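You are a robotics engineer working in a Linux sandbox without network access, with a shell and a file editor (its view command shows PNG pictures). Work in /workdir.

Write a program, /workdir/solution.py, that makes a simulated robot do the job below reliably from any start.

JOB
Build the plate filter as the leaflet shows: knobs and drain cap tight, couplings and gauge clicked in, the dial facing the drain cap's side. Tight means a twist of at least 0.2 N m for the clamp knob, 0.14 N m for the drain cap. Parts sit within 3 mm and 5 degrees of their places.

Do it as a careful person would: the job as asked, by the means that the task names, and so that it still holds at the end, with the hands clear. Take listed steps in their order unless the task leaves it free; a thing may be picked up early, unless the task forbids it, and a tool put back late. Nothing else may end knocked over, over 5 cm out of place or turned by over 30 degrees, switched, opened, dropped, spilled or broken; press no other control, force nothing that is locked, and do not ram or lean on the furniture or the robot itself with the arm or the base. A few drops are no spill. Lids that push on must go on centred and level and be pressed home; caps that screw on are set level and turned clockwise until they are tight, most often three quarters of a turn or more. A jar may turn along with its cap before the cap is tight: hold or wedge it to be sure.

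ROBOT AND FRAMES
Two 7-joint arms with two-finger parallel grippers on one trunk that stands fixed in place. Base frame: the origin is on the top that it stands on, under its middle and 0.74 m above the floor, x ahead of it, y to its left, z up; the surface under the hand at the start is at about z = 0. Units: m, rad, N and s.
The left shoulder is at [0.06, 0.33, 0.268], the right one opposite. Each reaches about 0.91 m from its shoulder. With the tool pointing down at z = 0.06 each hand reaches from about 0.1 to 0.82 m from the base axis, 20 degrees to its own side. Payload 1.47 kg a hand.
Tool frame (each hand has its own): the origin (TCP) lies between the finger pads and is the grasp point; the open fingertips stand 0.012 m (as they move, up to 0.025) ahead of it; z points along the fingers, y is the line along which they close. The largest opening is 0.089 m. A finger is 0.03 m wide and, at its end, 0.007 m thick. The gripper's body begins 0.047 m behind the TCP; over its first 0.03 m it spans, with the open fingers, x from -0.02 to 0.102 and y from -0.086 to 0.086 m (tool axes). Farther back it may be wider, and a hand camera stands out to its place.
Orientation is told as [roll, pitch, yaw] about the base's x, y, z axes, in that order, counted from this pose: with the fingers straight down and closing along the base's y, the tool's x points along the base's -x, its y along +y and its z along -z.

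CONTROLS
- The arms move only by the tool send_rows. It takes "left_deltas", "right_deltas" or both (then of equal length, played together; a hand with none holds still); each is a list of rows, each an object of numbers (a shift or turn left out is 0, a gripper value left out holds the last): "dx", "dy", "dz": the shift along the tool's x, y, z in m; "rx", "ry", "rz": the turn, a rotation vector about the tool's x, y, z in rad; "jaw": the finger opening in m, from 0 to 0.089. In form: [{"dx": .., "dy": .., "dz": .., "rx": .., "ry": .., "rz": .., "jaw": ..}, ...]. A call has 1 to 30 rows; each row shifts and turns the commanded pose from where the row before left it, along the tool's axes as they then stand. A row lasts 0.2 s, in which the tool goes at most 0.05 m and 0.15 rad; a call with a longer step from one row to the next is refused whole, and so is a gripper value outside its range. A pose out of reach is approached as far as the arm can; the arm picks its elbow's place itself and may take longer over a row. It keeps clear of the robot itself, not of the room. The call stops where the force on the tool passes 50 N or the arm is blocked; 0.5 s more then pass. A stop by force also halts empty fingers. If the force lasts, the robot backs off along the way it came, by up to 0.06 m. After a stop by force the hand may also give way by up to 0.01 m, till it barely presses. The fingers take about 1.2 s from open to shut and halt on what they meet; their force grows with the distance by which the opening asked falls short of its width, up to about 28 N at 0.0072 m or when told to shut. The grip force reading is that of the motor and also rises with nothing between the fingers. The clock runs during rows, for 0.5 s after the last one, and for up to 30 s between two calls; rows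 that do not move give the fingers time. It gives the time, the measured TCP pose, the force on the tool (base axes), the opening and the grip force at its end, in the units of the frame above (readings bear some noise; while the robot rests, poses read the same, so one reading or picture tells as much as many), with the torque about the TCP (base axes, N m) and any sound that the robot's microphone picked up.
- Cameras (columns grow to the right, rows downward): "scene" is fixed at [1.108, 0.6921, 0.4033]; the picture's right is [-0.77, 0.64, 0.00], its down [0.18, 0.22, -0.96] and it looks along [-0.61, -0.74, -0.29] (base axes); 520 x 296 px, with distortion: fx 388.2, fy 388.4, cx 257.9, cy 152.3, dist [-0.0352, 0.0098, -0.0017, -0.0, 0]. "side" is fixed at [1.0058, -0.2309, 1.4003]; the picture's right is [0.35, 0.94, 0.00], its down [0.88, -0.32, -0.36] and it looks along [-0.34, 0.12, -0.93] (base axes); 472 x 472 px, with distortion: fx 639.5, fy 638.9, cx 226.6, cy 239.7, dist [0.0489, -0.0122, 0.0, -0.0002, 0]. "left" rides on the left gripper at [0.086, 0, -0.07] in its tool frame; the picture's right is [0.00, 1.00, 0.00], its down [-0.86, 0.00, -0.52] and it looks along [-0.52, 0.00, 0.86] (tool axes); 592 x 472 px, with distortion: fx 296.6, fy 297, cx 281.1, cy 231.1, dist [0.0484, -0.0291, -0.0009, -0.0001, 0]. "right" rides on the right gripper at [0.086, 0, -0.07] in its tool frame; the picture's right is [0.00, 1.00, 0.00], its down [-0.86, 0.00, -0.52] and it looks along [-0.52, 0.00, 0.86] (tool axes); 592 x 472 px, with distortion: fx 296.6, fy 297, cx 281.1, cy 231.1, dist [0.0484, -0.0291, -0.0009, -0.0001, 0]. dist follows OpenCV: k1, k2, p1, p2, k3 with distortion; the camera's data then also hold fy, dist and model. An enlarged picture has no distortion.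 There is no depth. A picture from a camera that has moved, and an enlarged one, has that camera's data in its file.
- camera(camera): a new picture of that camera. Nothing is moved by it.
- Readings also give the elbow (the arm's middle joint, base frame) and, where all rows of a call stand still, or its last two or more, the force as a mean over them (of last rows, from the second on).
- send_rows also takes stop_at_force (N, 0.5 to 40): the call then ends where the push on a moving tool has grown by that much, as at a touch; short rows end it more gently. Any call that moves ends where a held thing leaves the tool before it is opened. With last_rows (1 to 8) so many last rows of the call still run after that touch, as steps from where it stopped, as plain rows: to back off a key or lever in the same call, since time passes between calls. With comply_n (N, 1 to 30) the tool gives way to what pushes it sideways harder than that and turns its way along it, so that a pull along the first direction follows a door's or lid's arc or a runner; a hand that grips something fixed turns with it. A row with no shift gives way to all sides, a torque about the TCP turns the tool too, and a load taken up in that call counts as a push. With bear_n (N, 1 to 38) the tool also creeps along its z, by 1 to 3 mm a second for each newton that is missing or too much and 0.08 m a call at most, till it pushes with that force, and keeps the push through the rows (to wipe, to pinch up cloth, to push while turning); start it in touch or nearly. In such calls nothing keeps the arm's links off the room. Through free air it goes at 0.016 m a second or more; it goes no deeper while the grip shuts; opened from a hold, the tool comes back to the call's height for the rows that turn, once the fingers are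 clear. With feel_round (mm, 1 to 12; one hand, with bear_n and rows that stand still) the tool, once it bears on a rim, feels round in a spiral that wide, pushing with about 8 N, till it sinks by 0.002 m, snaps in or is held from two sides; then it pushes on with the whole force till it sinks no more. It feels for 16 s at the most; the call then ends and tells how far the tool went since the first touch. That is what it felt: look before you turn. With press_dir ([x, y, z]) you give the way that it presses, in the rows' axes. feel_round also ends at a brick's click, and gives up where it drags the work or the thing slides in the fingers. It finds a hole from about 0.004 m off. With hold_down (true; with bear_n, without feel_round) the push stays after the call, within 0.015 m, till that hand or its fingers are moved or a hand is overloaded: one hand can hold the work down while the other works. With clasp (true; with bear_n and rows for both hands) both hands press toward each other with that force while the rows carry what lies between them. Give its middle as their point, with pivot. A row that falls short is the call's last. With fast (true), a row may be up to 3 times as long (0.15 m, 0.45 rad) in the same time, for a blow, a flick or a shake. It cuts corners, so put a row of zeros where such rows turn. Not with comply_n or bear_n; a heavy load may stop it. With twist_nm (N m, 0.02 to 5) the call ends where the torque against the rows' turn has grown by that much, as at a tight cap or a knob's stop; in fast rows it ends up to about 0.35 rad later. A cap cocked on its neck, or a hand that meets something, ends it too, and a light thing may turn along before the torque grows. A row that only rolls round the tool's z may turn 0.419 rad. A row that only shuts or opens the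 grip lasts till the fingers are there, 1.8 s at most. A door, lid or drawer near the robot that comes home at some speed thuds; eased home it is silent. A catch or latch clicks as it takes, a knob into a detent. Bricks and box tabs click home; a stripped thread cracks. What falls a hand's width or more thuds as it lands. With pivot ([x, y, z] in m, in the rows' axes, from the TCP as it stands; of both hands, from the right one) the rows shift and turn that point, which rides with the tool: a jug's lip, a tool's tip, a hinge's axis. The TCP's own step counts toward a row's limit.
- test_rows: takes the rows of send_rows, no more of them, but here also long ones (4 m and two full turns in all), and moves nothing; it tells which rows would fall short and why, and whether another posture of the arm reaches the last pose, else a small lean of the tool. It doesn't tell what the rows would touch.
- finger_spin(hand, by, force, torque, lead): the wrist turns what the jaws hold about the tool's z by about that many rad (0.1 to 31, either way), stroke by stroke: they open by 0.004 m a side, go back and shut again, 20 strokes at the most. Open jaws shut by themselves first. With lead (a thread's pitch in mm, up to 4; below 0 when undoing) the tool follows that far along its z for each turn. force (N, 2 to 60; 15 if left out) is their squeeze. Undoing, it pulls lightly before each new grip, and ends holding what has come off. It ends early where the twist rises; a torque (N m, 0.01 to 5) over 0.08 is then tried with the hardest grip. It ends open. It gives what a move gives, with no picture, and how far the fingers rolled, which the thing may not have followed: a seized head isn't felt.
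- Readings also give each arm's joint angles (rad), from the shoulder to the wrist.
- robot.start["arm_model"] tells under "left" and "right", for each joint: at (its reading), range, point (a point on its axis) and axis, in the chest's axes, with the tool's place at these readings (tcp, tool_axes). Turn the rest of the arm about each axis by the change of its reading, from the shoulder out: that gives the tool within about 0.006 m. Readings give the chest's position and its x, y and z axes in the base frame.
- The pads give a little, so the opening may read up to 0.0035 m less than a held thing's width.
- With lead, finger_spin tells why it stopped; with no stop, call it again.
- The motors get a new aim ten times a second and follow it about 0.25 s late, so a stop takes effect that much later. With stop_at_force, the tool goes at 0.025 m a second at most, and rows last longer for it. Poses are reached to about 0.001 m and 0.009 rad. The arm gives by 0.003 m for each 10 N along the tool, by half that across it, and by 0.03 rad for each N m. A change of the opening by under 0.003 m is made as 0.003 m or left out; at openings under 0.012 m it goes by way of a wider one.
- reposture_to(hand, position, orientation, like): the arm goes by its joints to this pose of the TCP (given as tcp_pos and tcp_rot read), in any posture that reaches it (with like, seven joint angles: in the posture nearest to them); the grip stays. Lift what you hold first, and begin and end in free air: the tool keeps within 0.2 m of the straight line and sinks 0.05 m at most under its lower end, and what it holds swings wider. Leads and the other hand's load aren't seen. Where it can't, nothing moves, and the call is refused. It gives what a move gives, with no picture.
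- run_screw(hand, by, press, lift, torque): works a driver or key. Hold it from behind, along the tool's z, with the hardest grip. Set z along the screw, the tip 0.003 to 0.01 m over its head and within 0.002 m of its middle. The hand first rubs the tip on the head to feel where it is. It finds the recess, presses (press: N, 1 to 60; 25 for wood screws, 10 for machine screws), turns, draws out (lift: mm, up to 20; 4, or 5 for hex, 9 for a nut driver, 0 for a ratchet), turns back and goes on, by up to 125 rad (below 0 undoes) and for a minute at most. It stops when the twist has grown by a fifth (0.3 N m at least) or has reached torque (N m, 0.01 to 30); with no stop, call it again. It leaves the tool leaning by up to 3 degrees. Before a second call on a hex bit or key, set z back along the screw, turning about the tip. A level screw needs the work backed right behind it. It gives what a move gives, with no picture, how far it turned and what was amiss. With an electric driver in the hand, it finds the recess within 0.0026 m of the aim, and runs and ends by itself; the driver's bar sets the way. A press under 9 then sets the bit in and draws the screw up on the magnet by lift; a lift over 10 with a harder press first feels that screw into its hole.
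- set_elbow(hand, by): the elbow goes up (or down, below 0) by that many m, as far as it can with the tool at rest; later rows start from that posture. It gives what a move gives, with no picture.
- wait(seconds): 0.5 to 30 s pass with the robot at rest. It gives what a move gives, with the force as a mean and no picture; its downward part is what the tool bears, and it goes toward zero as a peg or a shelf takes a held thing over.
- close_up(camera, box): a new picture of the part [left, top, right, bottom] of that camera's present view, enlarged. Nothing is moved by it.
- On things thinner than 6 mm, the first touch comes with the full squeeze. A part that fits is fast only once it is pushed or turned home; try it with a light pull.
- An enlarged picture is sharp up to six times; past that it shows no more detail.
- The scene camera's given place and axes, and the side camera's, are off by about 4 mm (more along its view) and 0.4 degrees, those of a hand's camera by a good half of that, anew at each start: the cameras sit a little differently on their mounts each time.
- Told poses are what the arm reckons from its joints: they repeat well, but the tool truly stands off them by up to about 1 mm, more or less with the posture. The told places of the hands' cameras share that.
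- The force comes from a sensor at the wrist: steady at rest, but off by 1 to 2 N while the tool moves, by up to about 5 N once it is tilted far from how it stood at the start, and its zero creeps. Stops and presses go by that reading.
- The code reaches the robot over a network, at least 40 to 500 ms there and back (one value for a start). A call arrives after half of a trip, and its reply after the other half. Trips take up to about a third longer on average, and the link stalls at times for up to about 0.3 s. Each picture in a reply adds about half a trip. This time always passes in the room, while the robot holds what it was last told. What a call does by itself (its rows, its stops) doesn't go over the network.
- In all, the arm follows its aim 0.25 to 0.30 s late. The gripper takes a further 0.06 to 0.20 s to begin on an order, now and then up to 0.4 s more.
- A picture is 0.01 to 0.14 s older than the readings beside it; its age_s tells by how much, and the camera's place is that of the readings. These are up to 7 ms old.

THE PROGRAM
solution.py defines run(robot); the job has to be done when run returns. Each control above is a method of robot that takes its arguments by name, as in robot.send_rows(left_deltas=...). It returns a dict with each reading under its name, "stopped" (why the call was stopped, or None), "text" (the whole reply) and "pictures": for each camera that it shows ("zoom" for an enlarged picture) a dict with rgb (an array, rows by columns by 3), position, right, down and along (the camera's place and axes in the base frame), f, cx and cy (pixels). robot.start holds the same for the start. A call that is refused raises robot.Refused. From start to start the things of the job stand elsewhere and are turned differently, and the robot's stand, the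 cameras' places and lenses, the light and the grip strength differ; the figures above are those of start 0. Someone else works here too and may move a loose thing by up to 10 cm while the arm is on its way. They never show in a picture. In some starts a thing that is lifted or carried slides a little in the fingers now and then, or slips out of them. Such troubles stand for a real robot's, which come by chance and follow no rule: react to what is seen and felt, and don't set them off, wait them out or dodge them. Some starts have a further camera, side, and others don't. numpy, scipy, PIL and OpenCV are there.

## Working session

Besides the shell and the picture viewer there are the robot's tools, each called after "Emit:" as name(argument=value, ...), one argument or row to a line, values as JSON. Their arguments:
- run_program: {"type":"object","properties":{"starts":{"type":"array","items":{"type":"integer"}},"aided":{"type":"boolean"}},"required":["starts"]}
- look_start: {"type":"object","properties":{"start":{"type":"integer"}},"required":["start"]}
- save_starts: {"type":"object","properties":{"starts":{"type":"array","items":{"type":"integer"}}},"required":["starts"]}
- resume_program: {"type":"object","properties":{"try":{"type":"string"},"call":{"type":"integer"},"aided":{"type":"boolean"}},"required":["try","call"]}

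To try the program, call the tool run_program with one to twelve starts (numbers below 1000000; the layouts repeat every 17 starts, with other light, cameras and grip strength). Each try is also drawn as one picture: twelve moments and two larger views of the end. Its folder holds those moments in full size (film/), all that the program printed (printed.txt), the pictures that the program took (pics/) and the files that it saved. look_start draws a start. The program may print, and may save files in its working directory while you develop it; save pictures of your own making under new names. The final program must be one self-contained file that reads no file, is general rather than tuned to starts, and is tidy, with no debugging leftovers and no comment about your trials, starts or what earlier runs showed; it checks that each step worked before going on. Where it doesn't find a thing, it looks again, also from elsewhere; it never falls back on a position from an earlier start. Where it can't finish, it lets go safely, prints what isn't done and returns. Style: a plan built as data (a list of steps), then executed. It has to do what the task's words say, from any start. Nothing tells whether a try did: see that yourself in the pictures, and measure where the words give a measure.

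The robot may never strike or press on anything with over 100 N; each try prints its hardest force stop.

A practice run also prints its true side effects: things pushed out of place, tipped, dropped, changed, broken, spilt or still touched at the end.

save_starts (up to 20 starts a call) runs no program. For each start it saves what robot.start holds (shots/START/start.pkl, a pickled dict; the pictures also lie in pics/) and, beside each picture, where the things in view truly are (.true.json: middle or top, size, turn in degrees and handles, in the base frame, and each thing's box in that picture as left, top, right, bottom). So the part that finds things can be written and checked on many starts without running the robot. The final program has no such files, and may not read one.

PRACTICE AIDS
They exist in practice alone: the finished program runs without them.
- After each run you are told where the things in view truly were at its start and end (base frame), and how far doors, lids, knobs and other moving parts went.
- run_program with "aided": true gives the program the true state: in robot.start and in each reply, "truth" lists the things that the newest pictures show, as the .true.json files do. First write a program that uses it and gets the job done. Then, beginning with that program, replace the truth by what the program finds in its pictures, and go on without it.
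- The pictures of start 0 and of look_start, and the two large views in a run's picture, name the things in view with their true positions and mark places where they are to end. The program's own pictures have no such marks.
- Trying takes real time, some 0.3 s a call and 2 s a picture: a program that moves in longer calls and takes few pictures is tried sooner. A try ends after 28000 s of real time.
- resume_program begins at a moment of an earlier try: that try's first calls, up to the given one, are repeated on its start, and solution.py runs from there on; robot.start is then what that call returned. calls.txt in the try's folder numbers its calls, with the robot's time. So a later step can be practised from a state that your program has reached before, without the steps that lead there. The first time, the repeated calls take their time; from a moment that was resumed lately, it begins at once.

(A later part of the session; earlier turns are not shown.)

```bash
cd /workdir && cat src/f_clutter.py src/g_bench.py
```

```text
# ---------------------------------------------------------------- keeping the hand clear

BODY = [(np.add(lo, hi) / 2 * MM, np.subtract(hi, lo) / 2 * MM) for lo, hi in (
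    ((-30, -53, -90), (30, 53, -45)), ((-43, -53, -165), (43, 53, -88)), ((-65, -21, -124), (-30, 21, -79)),
    ((68, -18, -108), (111, 18, -60)), ((52, -18, -125), (75, 18, -92)), ((30, -18, -165), (100, 18, -105)))]
CORNERS = np.array(list(itertools.product((-1, 1), repeat=3)))
TIP_EDGES = np.array(list(itertools.product(np.linspace(-1, 1, 9), (-1, 1), (0.5, 1))))


class Clutter:
    """Everything that a hand might meet, as shapes with their poses."""

    def __init__(self, things):
        self.things = [(shape, inverse(pose)) for shape, pose in things]
        self.middles = np.array([apply(pose, shape.middle) for shape, pose in things])
        self.reaches = np.array([[shape.reach] for shape, _ in things])
        self.cloud = np.asfortranarray(np.vstack([apply(pose, shape.skin) for shape, pose in things]))

    def distance(self, points, within=0.03):
        """How far each point is from the nearest thing, up to a limit."""
        d = np.full(len(points), within)
        for (shape, to_shape), close in zip(self.things, cdist(self.middles, points) < self.reaches + within):
            if close.any():
                d[close] = np.minimum(d[close], shape.distance(apply(to_shape, points[close])))
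        return d

    def gaps(self, arm, tool, opening, load=None):
        """The least gap that the hand and wrist leave at a pose, and the gap to the things' edges alone."""
        boxes = finger_boxes(opening) + BODY
        if load is not None:
            skin = apply(load.pose, load.kind.shape.skin)
            boxes.append(((skin.max(0) + skin.min(0)) / 2, (skin.max(0) - skin.min(0)) / 2))
        cloud = tool[:3, :3].T @ (self.cloud.T - tool[:3, 3:])
        cloud = cloud[:, (np.abs(cloud[0] - 0.02) < 0.115) & (np.abs(cloud[1]) < 0.115) & (np.abs(cloud[2] + 0.04) < 0.15)]
        to_edges = 0.03
        for middle, half in boxes if cloud.size else ():
            out = [np.abs(cloud[k] - middle[k]) - half[k] for k in range(3)]
            outside = np.sqrt(sum(np.maximum(each, 0) ** 2 for each in out))
            to_edges = min(to_edges, (outside + np.minimum(np.maximum.reduce(out), 0)).min())
        if to_edges < 0:
            return to_edges, to_edges
        probes = np.vstack([m + h * CORNERS for m, h in boxes] + [m + h * TIP_EDGES for m, h in boxes[:2]])
        end, way = arm.forearm(tool)
        balls = np.array([apply(tool, (0, 0, -0.19)), apply(tool, WRIST), end, end - 0.09 * way, end - 0.18 * way])
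        to_wrist = (self.distance(balls, 0.12) - (0.055, 0.065, 0.08, 0.075, 0.07)).min()
        return min(to_edges, to_wrist, self.distance(apply(tool, probes)).min()), to_edges

    def in_sight(self, point, eye):
        ray = point + unit(eye - point) * np.arange(0.02, np.linalg.norm(eye - point), 0.005)[:, None]
        return self.distance(ray).min() > 0.004


# ---------------------------------------------------------------- ways to hold a part

@dataclass(eq=False)
class Grip:
    tool: np.ndarray      # the tool's pose in the part's frame
    width: float
    cost: float


def grip(width, height, depth=0.0, lean=0.0, slide=0.0, camera=0.0, cost=0.0):
    """A grip (mm, degrees) with the fingertips reaching by depth past a height on the axis, the hand leant toward x."""
    R = tool_axes(np.radians(camera), Y * np.radians(lean))
    tips = Z * height + R[:, 2] * depth + R[:, 0] * slide
    return Grip(frame(R, tips * MM - R[:, 2] * fingertip(width * MM)), width * MM, cost)


def grips(width, heights, leans=(0,), depths=(0,), slides=(0,), cameras=(0,), cost=0.0):
    """Every blend of these choices; the earlier entries of each list are the better ones."""
    choices = itertools.product(*map(enumerate, (heights, leans, depths, slides, cameras)))
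    return [grip(width, height, depth, lean, slide, camera, cost + 0.7 * h + 0.15 * i + 0.35 * j + 0.15 * k + 0.2 * n)
            for (h, height), (i, lean), (j, depth), (k, slide), (n, camera) in choices]


GRIPS = {       # with which a part can be put in its place
    "plate": grips(56, (1, 2.2, 4, 6, 7.8), cameras=(90,))
    + grips(56, (1, 2.2, 4, 7.8), slides=(0, 9, -9), cameras=(101, 79, 112, 68), cost=1.2),
    "head": grips(56, (2, 4, 7, 9.5), cameras=(90,)) + grips(56, (4, 9.5), slides=(0, 9, -9), cameras=(105, 75), cost=1.8),
    "pad": grips(46, (1.4,)) + grips(46, (2.6, 3.8), cost=1.5),
    "knob": grips(27.5, (16, 21)),
    "cap": grips(25.7, (4, 8)) + grips(25.7, (7,), (15, 25), cameras=(0, 180), cost=0.6),
    "coupling": grips(20, (22,), (60, 52), (2.5, 1.2), (0, -3, -6), (180,))
    + grips(20, (22,), (68, 75), (2.5, 1.2), (4.5, 2.5), (180,), cost=0.15)
    + grips(20, (22,), (45, 38), (2.5, 1.2), (6, 9), cost=0.8),
    "gauge": grips(40, (54,), (50, 60, 42, 70), (3, 1, -1.5), (8, 4))
    + grips(40, (54,), (62, 69, 75), (3, 1, -1.5), (-7, -3), (180,)),
}
BOTH_WAYS, ENDWISE = (0, 180), (90, 270)
SPARE_GRIPS = {     # with which it can only be laid down elsewhere, or another way up
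    "knob": grips(28.5, (24.5,), (45, 60, 90, 120, 135), (8, 5, 2), (0,), BOTH_WAYS, 1)
    + grips(28.5, (24.5,), (90,), (5, 2), (9, -9), BOTH_WAYS, 1.5) + grips(16.8, (3,), (90,), (4, 1), (0,), BOTH_WAYS, 1.5)
    + grips(30, (15,), (90,), (4, 0, -3), (0, 8, -8), ENDWISE, 1.5) + grips(28.5, (28,), (180,), cost=1),
    "cap": grips(25.7, (9,), (45, 60, 90, 135), (3,), (0,), BOTH_WAYS, 1) + grips(17, (8.5,), (90,), (3, -3), (0,), ENDWISE, 1.5),
    "coupling": grips(20, (21,), (90, 105, 120), (5, 2.5, 0.6), (0, 7, -7), BOTH_WAYS)
    + grips(49, (24.5,), (90,), (4, 1), (0, 8, -8), ENDWISE, 1.5),
    "gauge": grips(40, (54,), (90, 105, 120), (5, 1.5, -2.5), (0, 7, -7), BOTH_WAYS)
    + grips(40, (54,), (90,), (4, -2.5), (0,), (28, -28, 152, 208), 0.5) + grips(74, (37,), (90,), (4, 1), (0,), ENDWISE, 2),
}
SPINS = {"plate": spread(2), "head": spread(2), "pad": spread(24), "knob": spread(6), "cap": spread(24),
         "coupling": spread(18), "gauge": spread(2)}
ROUND = ("pad", "cap", "coupling")
LEAST_GAP, WIDE, NARROW = 0.6 * MM, 15 * MM, 7 * MM


@dataclass(eq=False)
class Hold:
    """A grip of an arm on a part at some pose, the part spun about its axis as its symmetry allows."""
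    arm: Arm
    grip: Grip
    spin: float
    tool: np.ndarray
    opening: float
    cost: float


def best_hold(clutter, arm, grip, pose, spins, slacks, bias=None):
    """The easiest clear way for an arm to have this grip on a part at a pose, or None."""
    tools = [spun(pose, spin) @ grip.tool for spin in spins]
    costs = [arm.strain(tool) + (bias(spin) if bias else 0) for spin, tool in zip(spins, tools)]
    best = None
    for k in np.argsort(costs):
        if costs[k] >= (best.cost - 0.05 if best else np.inf):
            break
        for tight, slack in enumerate(slacks):
            cost = costs[k] + 0.5 * tight
            for height, ample in ((0, 5 * MM), (0.015, 14 * MM), (0.04, 14 * MM)):
                gap, room = clutter.gaps(arm, raised(tools[k], height), grip.width + slack)
                cost += max(1 - room / ample, 0) ** 2
                if gap < LEAST_GAP or best and cost >= best.cost:
                    break
            else:
                best = Hold(arm, grip, spins[k], tools[k], grip.width + slack, cost)
    return best


def tilt_of(pose):
    return angle_between(pose[:3, 2], Z)


def squared_up(kind, pose):
    """A round part's pose, spun so that its x points as far up as it can."""
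    if kind.family not in ROUND:
        return pose
    up = Z @ pose[:3, :3] + 0.02 * X @ pose[:3, :3]
    return spun(pose, np.arctan2(up[1], up[0]))


def spins_of(kind, pose):
    return spread(12) if kind.family == "knob" and tilt_of(pose) > 0.8 else SPINS[kind.family]


# ---------------------------------------------------------------- the bench: what is where, and getting about

CLEARANCE = 12 * MM
STANDING = np.array([1.5 * MM, 1.5 * MM, 0.4 * MM, 0.001, 0.001, 0.02])
SURE, LIKELY = 0.5, 0.38      # scores of a fit


def overhead(yaw, lean=0.35):
    """The tool's axes with its camera toward a heading; the default lean makes the camera look straight down."""
    return tool_axes(yaw, lean * np.cross(-Z, heading(yaw)))


def eye_of(tool):
    return apply(tool, CAMERA)


class Bench:
    def __init__(self, robot):
        self.arms = [Arm(robot, "left"), Arm(robot, "right")]
        self.base = self.mat = self.leaflet = None
        self.loose, self.built, self.mistakes, self.lost = [], [], [], []

    def things(self, without=None):
        parts = [(p.kind.shape, p.pose) for p in self.loose + self.built if p is not without]
        return [(BASE, self.base), *parts]

    def clutter(self, without=None):
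        boards = [self.leaflet] if self.leaflet is not None else [self.mat @ at(-140, y) for y in (-200, 200)]
        room = [(ROOM, self.mat), (MAT_SHAPE, self.mat)] + [(LEAFLET, board @ LEAFLET_LEAN) for board in boards]
        return Clutter(room + self.things(without))

    def set_base(self, pose):
        """Take note of where the base stands now; what is built on it goes along."""
        level = frame(axes_from(Z, pose[:3, 1]), (*pose[:2, 3], self.mat[2, 3]))
        for part in self.built:
            part.pose = level @ inverse(self.base) @ part.pose
        self.base = level

    def built_at(self, kind, seat):
        """The part that has been put in a seat, if any."""
        place, within = apply(self.base, seat[:3, 3]), (0.01 if kind.family in ("plate", "pad") else 0.02)
        return next((p for p in self.built if p.kind is kind and np.linalg.norm(p.pose[:3, 3] - place) < within), None)

    # ---- moving

    def park(self, arm):
        if not arm.parked():
            self.travel(arm, arm.parking, OPEN)

    def go(self, arm, goal, jaw=None, then=()):
        """Up, across and down to a pose, ready for the poses to follow, with the other arm out of the way."""
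        for each in self.arms:
            if each is not arm:
                self.park(each)
        self.travel(arm, goal, jaw, then)

    def travel(self, arm, goal, jaw, then=()):
        clutter, opening = self.clutter(), max(arm.opening, jaw or 0)
        for height in np.arange(0.06, 0.42, 0.02):
            a, b = (raised(pose, max(height - pose[2, 3], 0)) for pose in (arm.aim, goal))
            if all(clutter.gaps(arm, pose, opening, arm.load)[0] > CLEARANCE for pose in [a, *arm.between(a, b, 0.015, 0.15)]):
                break
        if jaw is not None and jaw > arm.opening and apart(a, arm.aim)[0] > 0.01:
            arm.move(a)
        if apart(arm.aim, goal)[0] > 0.06 or apart(arm.aim, goal)[1] > 0.4:
            if not arm.can_follow([a, b, goal]):
                arm.move(raised(a, max(0.3 - a[2, 3], 0)))
                a = b = raised(b, max(0.25 - b[2, 3], 0))
                if trouble := trouble_with(arm.reposture, b):
                    arm.shunned.append(goal)
                    raise trouble
        if arm.roam([a, b, goal], jaw, then) and not arm.is_at(goal):
            arm.move(goal)
        if not arm.is_at(goal):
            arm.shunned.append(goal)
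            raise Trouble(f"the {arm.side} hand did not get to where it was sent")

    # ---- looking

    def viewpoints(self, arm, point, distance, near, without=None, leans=(0.35, 0, -0.3)):
        """Clear poses from which an arm's camera sees a point, those most like another pose first."""
        clutter, hiding, yaw = self.clutter(), self.clutter(without), yaw_and_lean(near[:3, :3])[0]
        poses = [looking_at(point, overhead(yaw + spin, lean), distance + farther)
                 for spin in spread(12) for lean in leans for farther in (0, 0.06)]
        costs = [arm.strain(pose) + 0.3 * abs(arm.roll_at(pose) - arm.roll_at(near)) + 0.4 * apart(pose, near)[1]
                 + 5 * (np.linalg.norm(eye_of(pose) - point) - distance) for pose in poses]
        for k in np.argsort(costs):
            if np.isfinite(costs[k]) and clutter.gaps(arm, poses[k], OPEN, arm.load)[0] > CLEARANCE + 3 * MM:
                if hiding.in_sight(point, eye_of(poses[k])):
                    yield poses[k]

    def look_from(self, arm, pose, point, radius, without=None, jaw=OPEN):
        self.go(arm, pose, jaw)
        view = arm.look(point, radius)
        view.in_the_way = self.things(without)
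        return view

    def look_twice(self, arm, point, radius, near, without=None, distance=0.17, jaw=OPEN):
        """Pictures of a place from two sides; the hand ends up turned much like a given pose."""
        poses = self.viewpoints(arm, point, distance, near, without)
        last = next(poses, None)
        if last is None:
            raise Trouble("no view of the place")
        aside = itertools.islice((p for p in poses if angle_between(eye_of(p) - point, eye_of(last) - point) > 0.45), 4)
        first = sorted(aside, key=lambda pose: abs(arm.roll_at(pose) - arm.roll))[:1]
        return [self.look_from(arm, pose, point, radius, without, jaw) for pose in (*first, last)]

    def nearest_arm(self, point):
        return min(self.arms, key=lambda arm: flat_distance(arm.shoulder, point))

    def arm_for(self, point):
        """The arm that is at a place already, or else the nearest."""
        return next((arm for arm in self.arms if flat_distance(arm.pose[:3, 3], point) < 0.12), self.nearest_arm(point))

    # ---- finding the base and the parts

    def locate_base(self):
        arm, other = self.arms
        for each in self.arms:
            each.move(raised(each.aim, max(0.33 - each.aim[2, 3], 0)), jaw=OPEN)
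        other.roam([other.parking])
        height, width = arm.lens["rgb"].shape[:2]
        for x, y, yaw in ((0.53, 0.03, 0), (0.5, 0.03, -0.8), (0.45, -0.12, -0.4), (0.55, 0.2, 0), (0.4, 0.1, 0.5)):
            arm.roam([looking_at(np.array([x, y, 0]), overhead(yaw), 0.41)])
            views = [arm.picture([0.15 * width, 0, 0.85 * width, 0.7 * height]), *arm.panorama()]
            base, score = find_base(views)
            if score > SURE:
                self.base = self.mat = frame(axes_from(Z, base[:3, 1]), (*base[:2, 3], MAT_THICKNESS * MM))
                return
        raise Trouble("the base is not to be seen")

    def recover_base(self, arm):
        """Find the base afresh, from farther off. Gives how it has moved."""
        before, middle = self.base, apply(self.base, (0.03, 0, 0.04))
        views = self.look_twice(arm, middle, 0.17, arm.pose, distance=0.28, jaw=None)
        for view in views:
            view.in_the_way = arm.carried(view.tool)
        fits = []
        for guess in (pose for pose in (before, find_base(views)[0]) if pose is not None):
            for view in views:
                view.in_the_way = arm.carried(view.tool) + [(p.kind.shape, guess @ inverse(before) @ p.pose) for p in self.built]
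            fits.append(fit(BASE, guess, views, STANDING * (4, 4, 1, 1, 1, 3)))
        base, score = max(fits, key=lambda f: f[1])
        if score < LIKELY:
            raise Trouble("the base is not to be seen")
        self.set_base(base)
        return self.base @ inverse(before)

    def calibrate(self, arm):
        """Learn how a hand's camera sits on its mount, from pictures taken all round that have the base now left, now right."""
        middle = apply(self.base, (0.02, 0, 0.04))
        ahead = np.arctan2(*(middle - arm.shoulder)[1::-1])
        looks = ((-2.0, 0.3, 0.11), (-1.2, 0, 0.11), (-0.4, 0.65, -0.11), (0.4, 0.35, 0.11), (1.2, 0, -0.11), (2.0, 0.45, -0.11))
        poses = [looking_at(middle, overhead(ahead + spin, lean), 0.27) @ frame(p=Y * aside) for spin, lean, aside in looks]
        views = [self.look_from(arm, pose, middle, 0.115) for pose in poses[::-1 if arm.roll > 0 else 1] if arm.strain(pose) < 2]
        if len(views) < 3:
            raise Trouble(f"the {arm.side} camera can't get round the base")
        for view in views:
            view.in_the_way = []
        trials = []
        for spin, shift in ((0, 0), (-0.012, 0), (0.012, 0), (0, 2.5 * MM), (0, -2.5 * MM)):
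            for view in views:
                view.camera = view.told
            base, score = fit(BASE, shifted(spun(self.base, spin), X * shift), views, STANDING, COARSE, calibrate=True)
            trials.append((score, base, inverse(views[0].told) @ views[0].camera))
        score, base, mount_error = max(trials, key=lambda trial: trial[0])
        if score < SURE:
            raise Trouble(f"the {arm.side} camera gives no clear picture of the base")
        arm.mount_error, arm.gains = mount_error, mat_gains(views, self.mat)
        self.set_base(base)
        self.mat = self.base

    def scan(self, arm, height=0.36, offset=0.0):
        """Pictures of an arm's side of the bench, taken from straight above."""
        places = [apply(self.mat, (0.03 + offset, y + offset, 0)) for y in np.linspace(-0.37, 0.41, 7)]
        views = []
        for place in sorted((p for p in places if self.nearest_arm(p) is arm), key=lambda p: arm.sign * p[1]):
            poses = [looking_at(place, overhead(yaw), height) for yaw in (-np.pi / 2, np.pi / 2)]
            pose = min(poses, key=lambda p: arm.strain(p) + 0.3 * abs(arm.roll_at(p) - arm.roll))
            self.go(arm, raised(pose, max(0.05 - self.clutter().gaps(arm, pose, OPEN)[0] - 0.02, 0) * 3), OPEN)
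            views += arm.panorama()
        return views

    def survey(self):
        self.locate_base()
        views = []
        for arm in self.arms:
            self.calibrate(arm)
            views += self.scan(arm)
        self.leaflet = find_leaflet(views, self.mat)
        for arm in self.arms if self.leaflet is not None else ():
            arm.edge = apply(self.leaflet @ LEAFLET_LEAN, LEAFLET_EDGE)
        self.take_stock(views)
        if self.missing():
            self.take_stock([view for arm in self.arms[::-1] for view in self.scan(arm, 0.3, 0.04)])

    def missing(self):
        return [kind for kind in KINDS.values() if sum(p.kind is kind for p in self.loose + self.built) < kind.count]

    def take_stock(self, views):
        """Look in these pictures for the parts whose places aren't known."""
        for view in views:
            view.in_the_way = [(BASE, self.base)] + [(p.kind.shape, p.pose) for p in self.built]
        for part in find_parts(views, self.missing(), self.base, self.leaflet, self.loose + self.built):
            doubted = any(p.kind is part.kind and flat_distance(p.middle, part.middle) < 0.01 and part.score < p.score + 0.1
                          for p in self.mistakes)
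            if part.kind in self.missing() and not doubted:
                self.loose.append(part)

    def search_round(self, place):
        """Look for what is missing about the place where it was last known to be."""
        arm, place = self.nearest_arm(place), np.array([*place[:2], self.mat[2, 3]])
        views, eyes = [], []
        for pose in self.viewpoints(arm, place + Z * 0.05, 0.27, arm.pose):
            if all(np.linalg.norm(eye_of(pose) - eye) > 0.13 for eye in eyes):
                self.go(arm, pose, OPEN)
                views += arm.panorama()
                eyes.append(eye_of(pose))
            if len(eyes) == 3:
                break
        self.take_stock(views)

    def stock_of(self, kind):
        """The loose parts of a kind, after a search for any that are lost."""
        while self.lost:
            self.search_round(self.lost.pop())
        for height, offset in ((0.33, 0.0), (0.27, -0.04)):
            if not any(p.kind is kind for p in self.loose):
                self.take_stock([view for arm in self.arms for view in self.scan(arm, height, offset)])
                self.mistakes.clear()
        parts = [p for p in self.loose if p.kind is kind]
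        if not parts:
            raise Hopeless(f"no {kind.name} is to be seen")
        return parts

    def examine(self, arm, part, near, jaw):
        """Measure a loose part from close by. Gives False, and forgets it, if it isn't there."""
        kind = part.kind
        views = self.look_twice(arm, part.middle, kind.shape.reach + 0.02, near, part, jaw=jaw)
        level = apply(part.pose, kind.shape.skin)[:, 2].min()
        guesses = (part.pose, recognise(kind, part.middle, views, level, 0.014).pose)
        seen = polished(max((measure(kind, guess, views) for guess in guesses), key=lambda p: p.score), views)
        if seen.score < LIKELY:
            self.loose.remove(part)
            self.mistakes.append(part)
            self.lost.append(part.middle)
            return False
        part.pose, part.score = levelled(seen.pose), seen.score
        afloat, = self.clutter(part).distance(part.pose[None, :3, 3])
        if kind.family == "pad" and abs(afloat) < 2 * MM:
            part.pose = raised(part.pose, -afloat)
        return True
```

```bash
cd /workdir && cat src/h_routes.py src/i_carry.py
```

```text
# ---------------------------------------------------------------- choosing how a part gets to its place

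LET_GO_ABOVE = {"pad": 2.6 * MM, "coupling": 6 * MM, "gauge": 4 * MM}      # the fingers needn't fit lower than this
DETOUR_COST = 2.0


@dataclass(eq=False)
class Route:
    """One hand takes a part up and puts it down: in its seat, or else on the mat."""
    part: Part
    pick: Hold
    put: Hold
    seat: np.ndarray
    final: bool
    cost: float


def pick_hold(clutter, arm, grip, kind, pose):
    return best_hold(clutter, arm, grip, pose, spins_of(kind, pose), (WIDE, NARROW))


def seat_hold(clutter, arm, grip, kind, seat, picked_at):
    """The hold that puts a part in its seat: a knob with room left to turn it, the gauge facing the right way."""
    def bias(spin):
        if kind.family == "knob":
            return 0.5 * abs(arm.roll_at(spun(seat, spin) @ grip.tool) + 2.0)
        return 2 * (kind.family == "gauge") * angle_between(heading(spin), heading(picked_at))
    spins = spread(24) if kind.family in ("knob", "gauge") else SPINS[kind.family]
    return best_hold(clutter, arm, grip, raised(seat, LET_GO_ABOVE.get(kind.family, 0)), picked_at + spins, (NARROW,), bias)


def direct_route(bench, part, seat, arms):
    kind, clutter, best = part.kind, bench.clutter(part), None
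    for grip, arm in itertools.product(sorted(GRIPS[kind.family], key=lambda g: g.cost), arms):
        bound = best.cost - 0.3 if best else np.inf
        if grip.cost > bound:
            break
        pick = pick_hold(clutter, arm, grip, kind, squared_up(kind, part.pose))
        put = pick and grip.cost + pick.cost < bound and seat_hold(clutter, arm, grip, kind, seat, pick.spin)
        if put and (not best or grip.cost + pick.cost + put.cost < best.cost):
            best = Route(part, pick, put, seat, True, grip.cost + pick.cost + put.cost)
    return best


def free_spots(bench, clutter, kind):
    """Places on the mat with room for a part, well apart; first those that both arms reach with ease."""
    grid = itertools.product(range(MAT[0] + 35, MAT[1] - 34, 12), range(MAT[2] + 35, MAT[3] - 34, 12), [0])
    grid = apply(bench.mat, np.array(list(grid)) * MM)
    grid = grid[clutter.distance(grid + Z * 4 * MM) > 3 * MM]
    standing = clutter.cloud[clutter.cloud[:, 2] > bench.mat[2, 3] + 2 * MM]
    room = KDTree(standing[:, :2]).query(grid[:, :2])[0] - kind.shape.reach
    stretch = np.max([np.linalg.norm(grid - arm.shoulder, axis=1) for arm in bench.arms], axis=0)
    spots = []
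    for k in np.argsort(stretch - 4 * np.minimum(room, 0.03)):
        if room[k] > 5 * MM and all(flat_distance(grid[k], spot) > 0.045 for spot in spots):
            spots.append(grid[k])
    return spots


def lying_at(kind, R, spot):
    pose = resting(kind, R, spot, spot[2] + 0.5 * MM)
    return squared_up(kind, shifted(pose, (spot - apply(pose, kind.shape.middle)) * (1, 1, 0)))


def best_few(holds, count):
    """The best few holds of each arm, with the hand leant in as many ways as there are."""
    chosen = {}
    for hold in sorted(filter(None, holds), key=lambda hold: hold.cost + hold.grip.cost):
        chosen.setdefault(hold.arm, {}).setdefault(tuple(hold.grip.tool[:3, 0].round(2)), hold)
    return [hold for ways in chosen.values() for hold in list(ways.values())[:count]]


def onward_holds(bench, clutter, kind, seat, spot):
    """Holds that lead on from the mat: to the seat, or at a higher cost to standing upright on a spot."""
    facing = np.pi * (kind.family == "gauge")
    seating = best_few((seat_hold(clutter, arm, g, kind, seat, facing)
                        for arm in bench.arms for g in GRIPS[kind.family] if g.cost < 1.2), 2)
    upright = lying_at(kind, np.eye(3), spot)
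    righting = best_few((best_hold(clutter, arm, g, upright, SPINS[kind.family], (NARROW,))
                         for arm in bench.arms for g in SPARE_GRIPS.get(kind.family, []) if kind.family in ("knob", "cap")), 2)
    return seating + [replace(hold, cost=hold.cost + 2 * DETOUR_COST) for hold in righting]


def detour(bench, part, seat, arms):
    """A route to a spot on the mat from which the part can go on."""
    kind, clutter = part.kind, bench.clutter(part)
    usable, spots = GRIPS[kind.family] + SPARE_GRIPS.get(kind.family, []), free_spots(bench, clutter, kind)[:14]
    firsts = best_few((pick_hold(clutter, arm, g, kind, squared_up(kind, part.pose)) for arm in arms for g in usable), 5)
    if not firsts or not spots:
        return None
    lasts, best = onward_holds(bench, clutter, kind, seat, spots[0]), None
    for tried, spot in enumerate(spots):
        for pose in (lying_at(kind, R, spot) for R in rests(kind)):
            if tilt_of(pose) > tilt_of(part.pose) + 0.6 and kind.family not in ("coupling", "gauge"):
                continue
            onward = ((last, pick_hold(clutter, last.arm, last.grip, kind, pose)) for last in lasts
                      if not best or last.cost + last.grip.cost < best.cost - 0.5)
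            rest = min((last.cost + last.grip.cost + pick.cost for last, pick in onward if pick), default=np.inf)
            for pick in firsts:
                cost = rest + pick.cost + pick.grip.cost
                if cost < (best.cost - 0.2 if best else np.inf):
                    put = best_hold(clutter, pick.arm, pick.grip, pose, spins_of(kind, pose), (NARROW,))
                    if put and (not best or cost + put.cost < best.cost):
                        best = Route(part, pick, put, pose, False, cost + put.cost)
        if best and best.cost < 3 + 2 * tried:
            break
    return best


def best_route(bench, parts, seat, arms):
    """The easiest way for one of these parts toward a seat, or None."""
    routes = [route for part in parts if (route := direct_route(bench, part, seat, arms))]
    if min((route.cost for route in routes), default=np.inf) > DETOUR_COST + 2:
        routes += [route for part in parts if (route := detour(bench, part, seat, arms))]
    return min(routes, key=lambda route: route.cost + DETOUR_COST * (not route.final), default=None)


# ---------------------------------------------------------------- carrying a part to its seat

SQUEEZE = {"pad": 4 * MM}
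SHORT = {"plate": 1.8 * MM, "head": 2 * MM, "pad": 6.5 * MM, "knob": 1.5 * MM, "cap": 2.5 * MM,
         "coupling": PLUG * MM - 5 * MM, "gauge": PLUG * MM - 5 * MM}     # a part that gets this near its seat is in it
PLAY = {"plate": (3.2, 2.6, 2.4, 0.05), "cap": (3.2, 3.5, 2.4, 0.12), "knob": (4, 12, 3, 0.15),      # across, below, above, tilt
        "coupling": (5, 3, 11, 0.3), "gauge": (5, 3, 11, 0.3)}
STACKED = ("plate", "pad", "head")
IN_HAND = np.array([1.5 * MM, 0.7 * MM, 1.0 * MM, 0.01, 0.05, 0.03])
NUDGES = [0 * X] + [radius * heading(angle) for radius in (0.7 * MM, 1.3 * MM) for angle in np.radians([0, 180, 120, 300, 60, 240])]
TOUCH = 3.5


def reach_down(bench, arm, tool, opening, above=0.035):
    """Bring the open fingers down to a pose, feeling for anything in their way."""
    bench.go(arm, raised(tool, above), opening, [tool])
    arm.settle(raised(tool, above))
    for _ in range(2):
        if arm.move(tool, shift=4 * MM, stop_at_force=TOUCH + 1) or arm.height_over(tool) < 1.5 * MM:
            return
    arm.shunned.append(tool)
    raise Astray("something is in the fingers' way")


def withdraw(arm, opening, by=0.035):
    arm.load = None
    arm.set_jaw(opening)
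    arm.move(raised(arm.aim, by), shift=12 * MM)


def take(bench, part, hold):
    arm, width = hold.arm, hold.grip.width
    reach_down(bench, arm, hold.tool, hold.opening)
    arm.set_jaw(width - SQUEEZE.get(part.kind.family, 7.5 * MM))
    if not -3 * MM < arm.opening - width < 3.5 * MM:
        arm.shunned.append(hold.tool)
        raise Trouble(f"the fingers missed the {part.kind.name}")
    held = inverse(arm.pose) @ squared_up(part.kind, part.pose)
    bench.loose.remove(part)
    arm.load = Part(part.kind, shifted(held, -Y * (inverse(arm.pose) @ hold.tool)[1, 3]))
    arm.move(raised(arm.aim, 0.03), shift=10 * MM)


def check_load(bench, arm):
    """Measure how the load sits in the fingers now: it may slide and pivot, and the gauge may roll on its rim."""
    kind, pose = arm.load.kind, arm.pose @ arm.load.pose
    view = arm.look(apply(pose, kind.shape.middle), kind.shape.reach + 0.008)
    view.in_the_way = bench.things()
    axes, rolls = axes_from(pose[:3, 2], arm.pose[:3, 1]), kind.family == "gauge"
    slack = IN_HAND * (1, 1, 1, 1 + 9 * rolls, 1, 1)
    best = fit(kind.shape, pose, [view], slack, COARSE[1 - rolls:], axes)
    for shift, pivot in itertools.product((0, 4 * MM, -4 * MM), (0, 0.2, -0.2)) if best[1] < SURE + 0.08 else ():
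        guess = arm.pose @ frame(turn(Y * pivot), X * shift) @ arm.load.pose
        trial = fit(kind.shape, guess, [view], 2 * slack, COARSE, axes)
        if trial[1] > best[1] + 0.07:
            best = trial
    if best[1] > LIKELY:
        arm.load.pose = inverse(arm.pose) @ best[0]


def check_base(bench, arm, place):
    """Measure the base from here, or the head if the place is on it. Gives how that differs from what was known."""
    head = next((p for p in bench.built if p.kind.family == "head" and flat_distance(p.middle, place) < 0.02), None)
    shape, known = (head.kind.shape, head.pose) if head else (BASE, bench.base)
    view = arm.look(place, 0.07 if head else 0.1)
    view.in_the_way = bench.things(head)[1:] + arm.carried(arm.pose)
    seen, score = fit(shape, known, [view], STANDING, COARSE[1:])
    if score < LIKELY:
        return bench.recover_base(arm)
    change = seen @ inverse(known)
    bench.set_base(change @ bench.base)
    return change


def lower(arm, tool, short):
    """Lower the load gently; where it catches, try again a hair to one side. Gives whether it got there."""
    for nudge in NUDGES:
        goal = shifted(tool, nudge - Z * 0.5 * MM)
        if nudge.any():
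            arm.move(raised(goal, arm.height_over(goal) + 1.2 * MM), shift=2 * MM)
        arm.move(goal, shift=3 * MM, stop_at_force=TOUCH)
        if arm.height_over(tool) < short:
            return True
    return False


def feel_in(arm, tool, short):
    """Lower the load onto the rim of its seat and feel round till it sinks in. Gives whether it did."""
    arm.move(tool, shift=3 * MM, stop_at_force=TOUCH)
    if arm.height_over(tool) > short:
        arm.send([{"dz": 0.0}], bear_n=9, feel_round=3, press_dir=(-Z @ arm.pose[:3, :3]).tolist())
    return arm.height_over(tool) < short


def put_down(bench, route):
    """Line the load up over its seat by eye and lower it there. The fingers stay shut."""
    arm, kind = route.put.arm, route.part.kind
    seat = spun(route.seat, route.put.spin - route.pick.spin)
    on_rods = route.final and kind.family in ("plate", "head")
    above = bench.base[2, 3] + (ROD_TOP + 8) * MM - seat[2, 3] if on_rods else 0.022
    tool = spun(route.seat, route.put.spin) @ route.put.grip.tool
    bench.go(arm, raised(tool, above), then=[tool])
    for _ in range(3):
        check_load(bench, arm)
        if route.final:
            seat = check_base(bench, arm, seat[:3, 3]) @ seat
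        tool = seat @ inverse(arm.load.pose)
        if apart(tool, route.put.tool)[1] > 0.1 and bench.clutter().gaps(arm, tool, route.put.opening)[0] < 0:
            raise Trouble(f"the {kind.name} has turned in the fingers")
        if apart(raised(tool, above), arm.pose)[0] > 0.01:
            bench.go(arm, raised(tool, above))
            continue
        arm.settle(raised(tool, above), finely=route.final)
        way_in = feel_in if route.final and kind.family in ("knob", "cap", "coupling", "gauge") else lower
        if way_in(arm, tool, SHORT[kind.family] if route.final else 4 * MM):
            return
        arm.move(raised(arm.aim, above - arm.height_over(tool)), shift=8 * MM)
    raise Trouble(f"the {kind.name} would not go down into place")


def let_go(arm, parts, width):
    part = Part(arm.load.kind, arm.pose @ arm.load.pose)
    parts.append(part)
    withdraw(arm, width + NARROW)
    return part


def sight(bench, arm, part, twice=False):
    """Measure a part on the filter; one that stands up from it is looked at aslant."""
    kind, point, slack = part.kind, part.middle, LOOSE * (0.3, 0.3, 0.3, 0.2, 0.2, 1)
    if twice:
        views = bench.look_twice(arm, point, kind.shape.reach + 0.012, arm.pose, part)
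    else:
        leans = (0.35, 0, -0.3) if kind.family in STACKED else (-0.1, -0.3)
        pose = next(bench.viewpoints(arm, point, 0.17, arm.pose, part, leans), arm.pose)
        views = [bench.look_from(arm, pose, point, kind.shape.reach + 0.012, part)]
    spins = (0, -0.35, 0.35) if kind.family in ("knob", "gauge") else (0,)
    return max((measure(kind, spun(part.pose, spin), views, COARSE, slack) for spin in spins), key=lambda p: p.score), views


def is_seated(seen, seat):
    across, below, above, tilt = PLAY.get(seen.kind.family, PLAY["plate"])
    height = (seen.pose[2, 3] - seat[2, 3]) / MM
    return seen.score > LIKELY and flat_distance(seen.pose[:3, 3], seat[:3, 3]) < across * MM and -below < height < above and tilt_of(seen.pose) < tilt


def confirm_seated(bench, arm, part, seat):
    """See that a part that was let go of lies in its seat. If not, it counts as loose again."""
    for twice in (False, True):
        seen, views = sight(bench, arm, part, twice)
        if is_seated(seen, seat):
            part.pose = raised(seen.pose, (seat[2, 3] - seen.pose[2, 3]) * (part.kind.family in STACKED))
            return
    bench.built.remove(part)
    seen = max(seen, recognise(part.kind, part.middle, views, seat[2, 3], 0.012), key=lambda p: p.score)
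    if seen.score > SURE:
        bench.loose.append(seen)
    else:
        bench.lost.append(part.middle)
    raise Trouble(f"the {part.kind.name} did not stay in its seat")


def in_seat(bench, kind, seat):
    """The part in a seat, if any. One that has gone missing may have dropped into it, or onto it."""
    if bench.built_at(kind, seat) is None and kind in bench.missing():
        pose = bench.base @ seat
        seen, views = sight(bench, bench.arm_for(pose[:3, 3]), Part(kind, pose), twice=True)
        seen = max(seen, recognise(kind, seen.middle, views, pose[2, 3], 0.012), key=lambda p: p.score)
        if seen.score > SURE + 0.05 and (is_seated(seen, pose) or seen.pose[2, 3] > pose[2, 3]):
            (bench.built if is_seated(seen, pose) else bench.loose).append(seen)
    return bench.built_at(kind, seat)


def choose_route(bench, kind, seat):
    """The way for a part of this kind, planned anew once the part has been seen from close by."""
    for _ in range(5):
        parts = bench.stock_of(kind)
        route = best_route(bench, parts, seat, bench.arms)
        part = route.part if route else min(parts, key=lambda p: p.score)
        arm = route.pick.arm if route else bench.nearest_arm(part.middle)
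        if bench.examine(arm, part, route.pick.tool if route else arm.pose, max(route.pick.opening if route else 0, 0.05)):
            if route := best_route(bench, [part], seat, [arm]):
                return route
    raise Trouble(f"there is no clear way to take the {kind.name} to its place")


def bring(bench, kind, seat):
    """Get a part into its seat, by way of the mat if need be. Gives the route, with the part still held."""
    for _ in range(5):
        route = choose_route(bench, kind, bench.base @ seat)
        take(bench, route.part, route.pick)
        put_down(bench, route)
        if route.final:
            return route
        let_go(route.put.arm, bench.loose, route.put.grip.width)
    raise Trouble(f"the {kind.name} won't lie so that it can be fitted")


def fit_part(bench, kind, seat):
    """Lay a part in its seat and see that it stays there."""
    part = in_seat(bench, kind, seat)
    arm = bench.arm_for(apply(bench.base, seat[:3, 3]))
    if part is None:
        put = bring(bench, kind, seat).put
        arm, part = put.arm, let_go(put.arm, bench.built, put.grip.width)
    confirm_seated(bench, arm, part, bench.base @ seat)


def seated(bench, kind, seat):
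    """The part in a seat; if it has come out, it is fitted again."""
    if bench.built_at(kind, seat) is None:
        fit_part(bench, kind, seat)
    return bench.built_at(kind, seat)


def lay_aside(bench, arm):
    """Put the load down on a free spot of the mat, turned as it would rest there."""
    kind, clutter = arm.load.kind, bench.clutter()
    now = arm.pose @ arm.load.pose
    hold = Grip(inverse(arm.load.pose), arm.opening, 0)
    for spot in free_spots(bench, clutter, kind):
        for R in sorted(rests(kind), key=lambda R: np.linalg.norm(rotvec_of(R.T @ now[:3, :3]))):
            pose = lying_at(kind, R, spot)
            put = best_hold(clutter, arm, hold, pose, spins_of(kind, pose), (NARROW,))
            if put and put.cost < 2.5:
                bench.go(arm, raised(put.tool, 0.022))
                arm.move(raised(put.tool, -2 * MM), shift=3 * MM, stop_at_force=TOUCH)
                let_go(arm, bench.loose, arm.opening)
                return
    raise Trouble(f"there is no room to put the {kind.name} down")


def clear_hands(bench, trouble):
    """After trouble: get the hands up and empty, and note where things may have gone astray."""
    for arm in (arm for arm in bench.arms if not arm.parked()):
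        if arm.load and not isinstance(trouble, Slipped):
            try:
                lay_aside(bench, arm)
                continue
            except Slipped:
                pass
            except Trouble:
                arm.move(raised(arm.aim, -arm.aim[2, 3]), shift=5 * MM, stop_at_force=TOUCH)
        if arm.load or isinstance(trouble, Astray):
            bench.lost.append(arm.pose[:3, 3])
        withdraw(arm, max(arm.opening, arm.jaw + 7.5 * MM) + NARROW)
```

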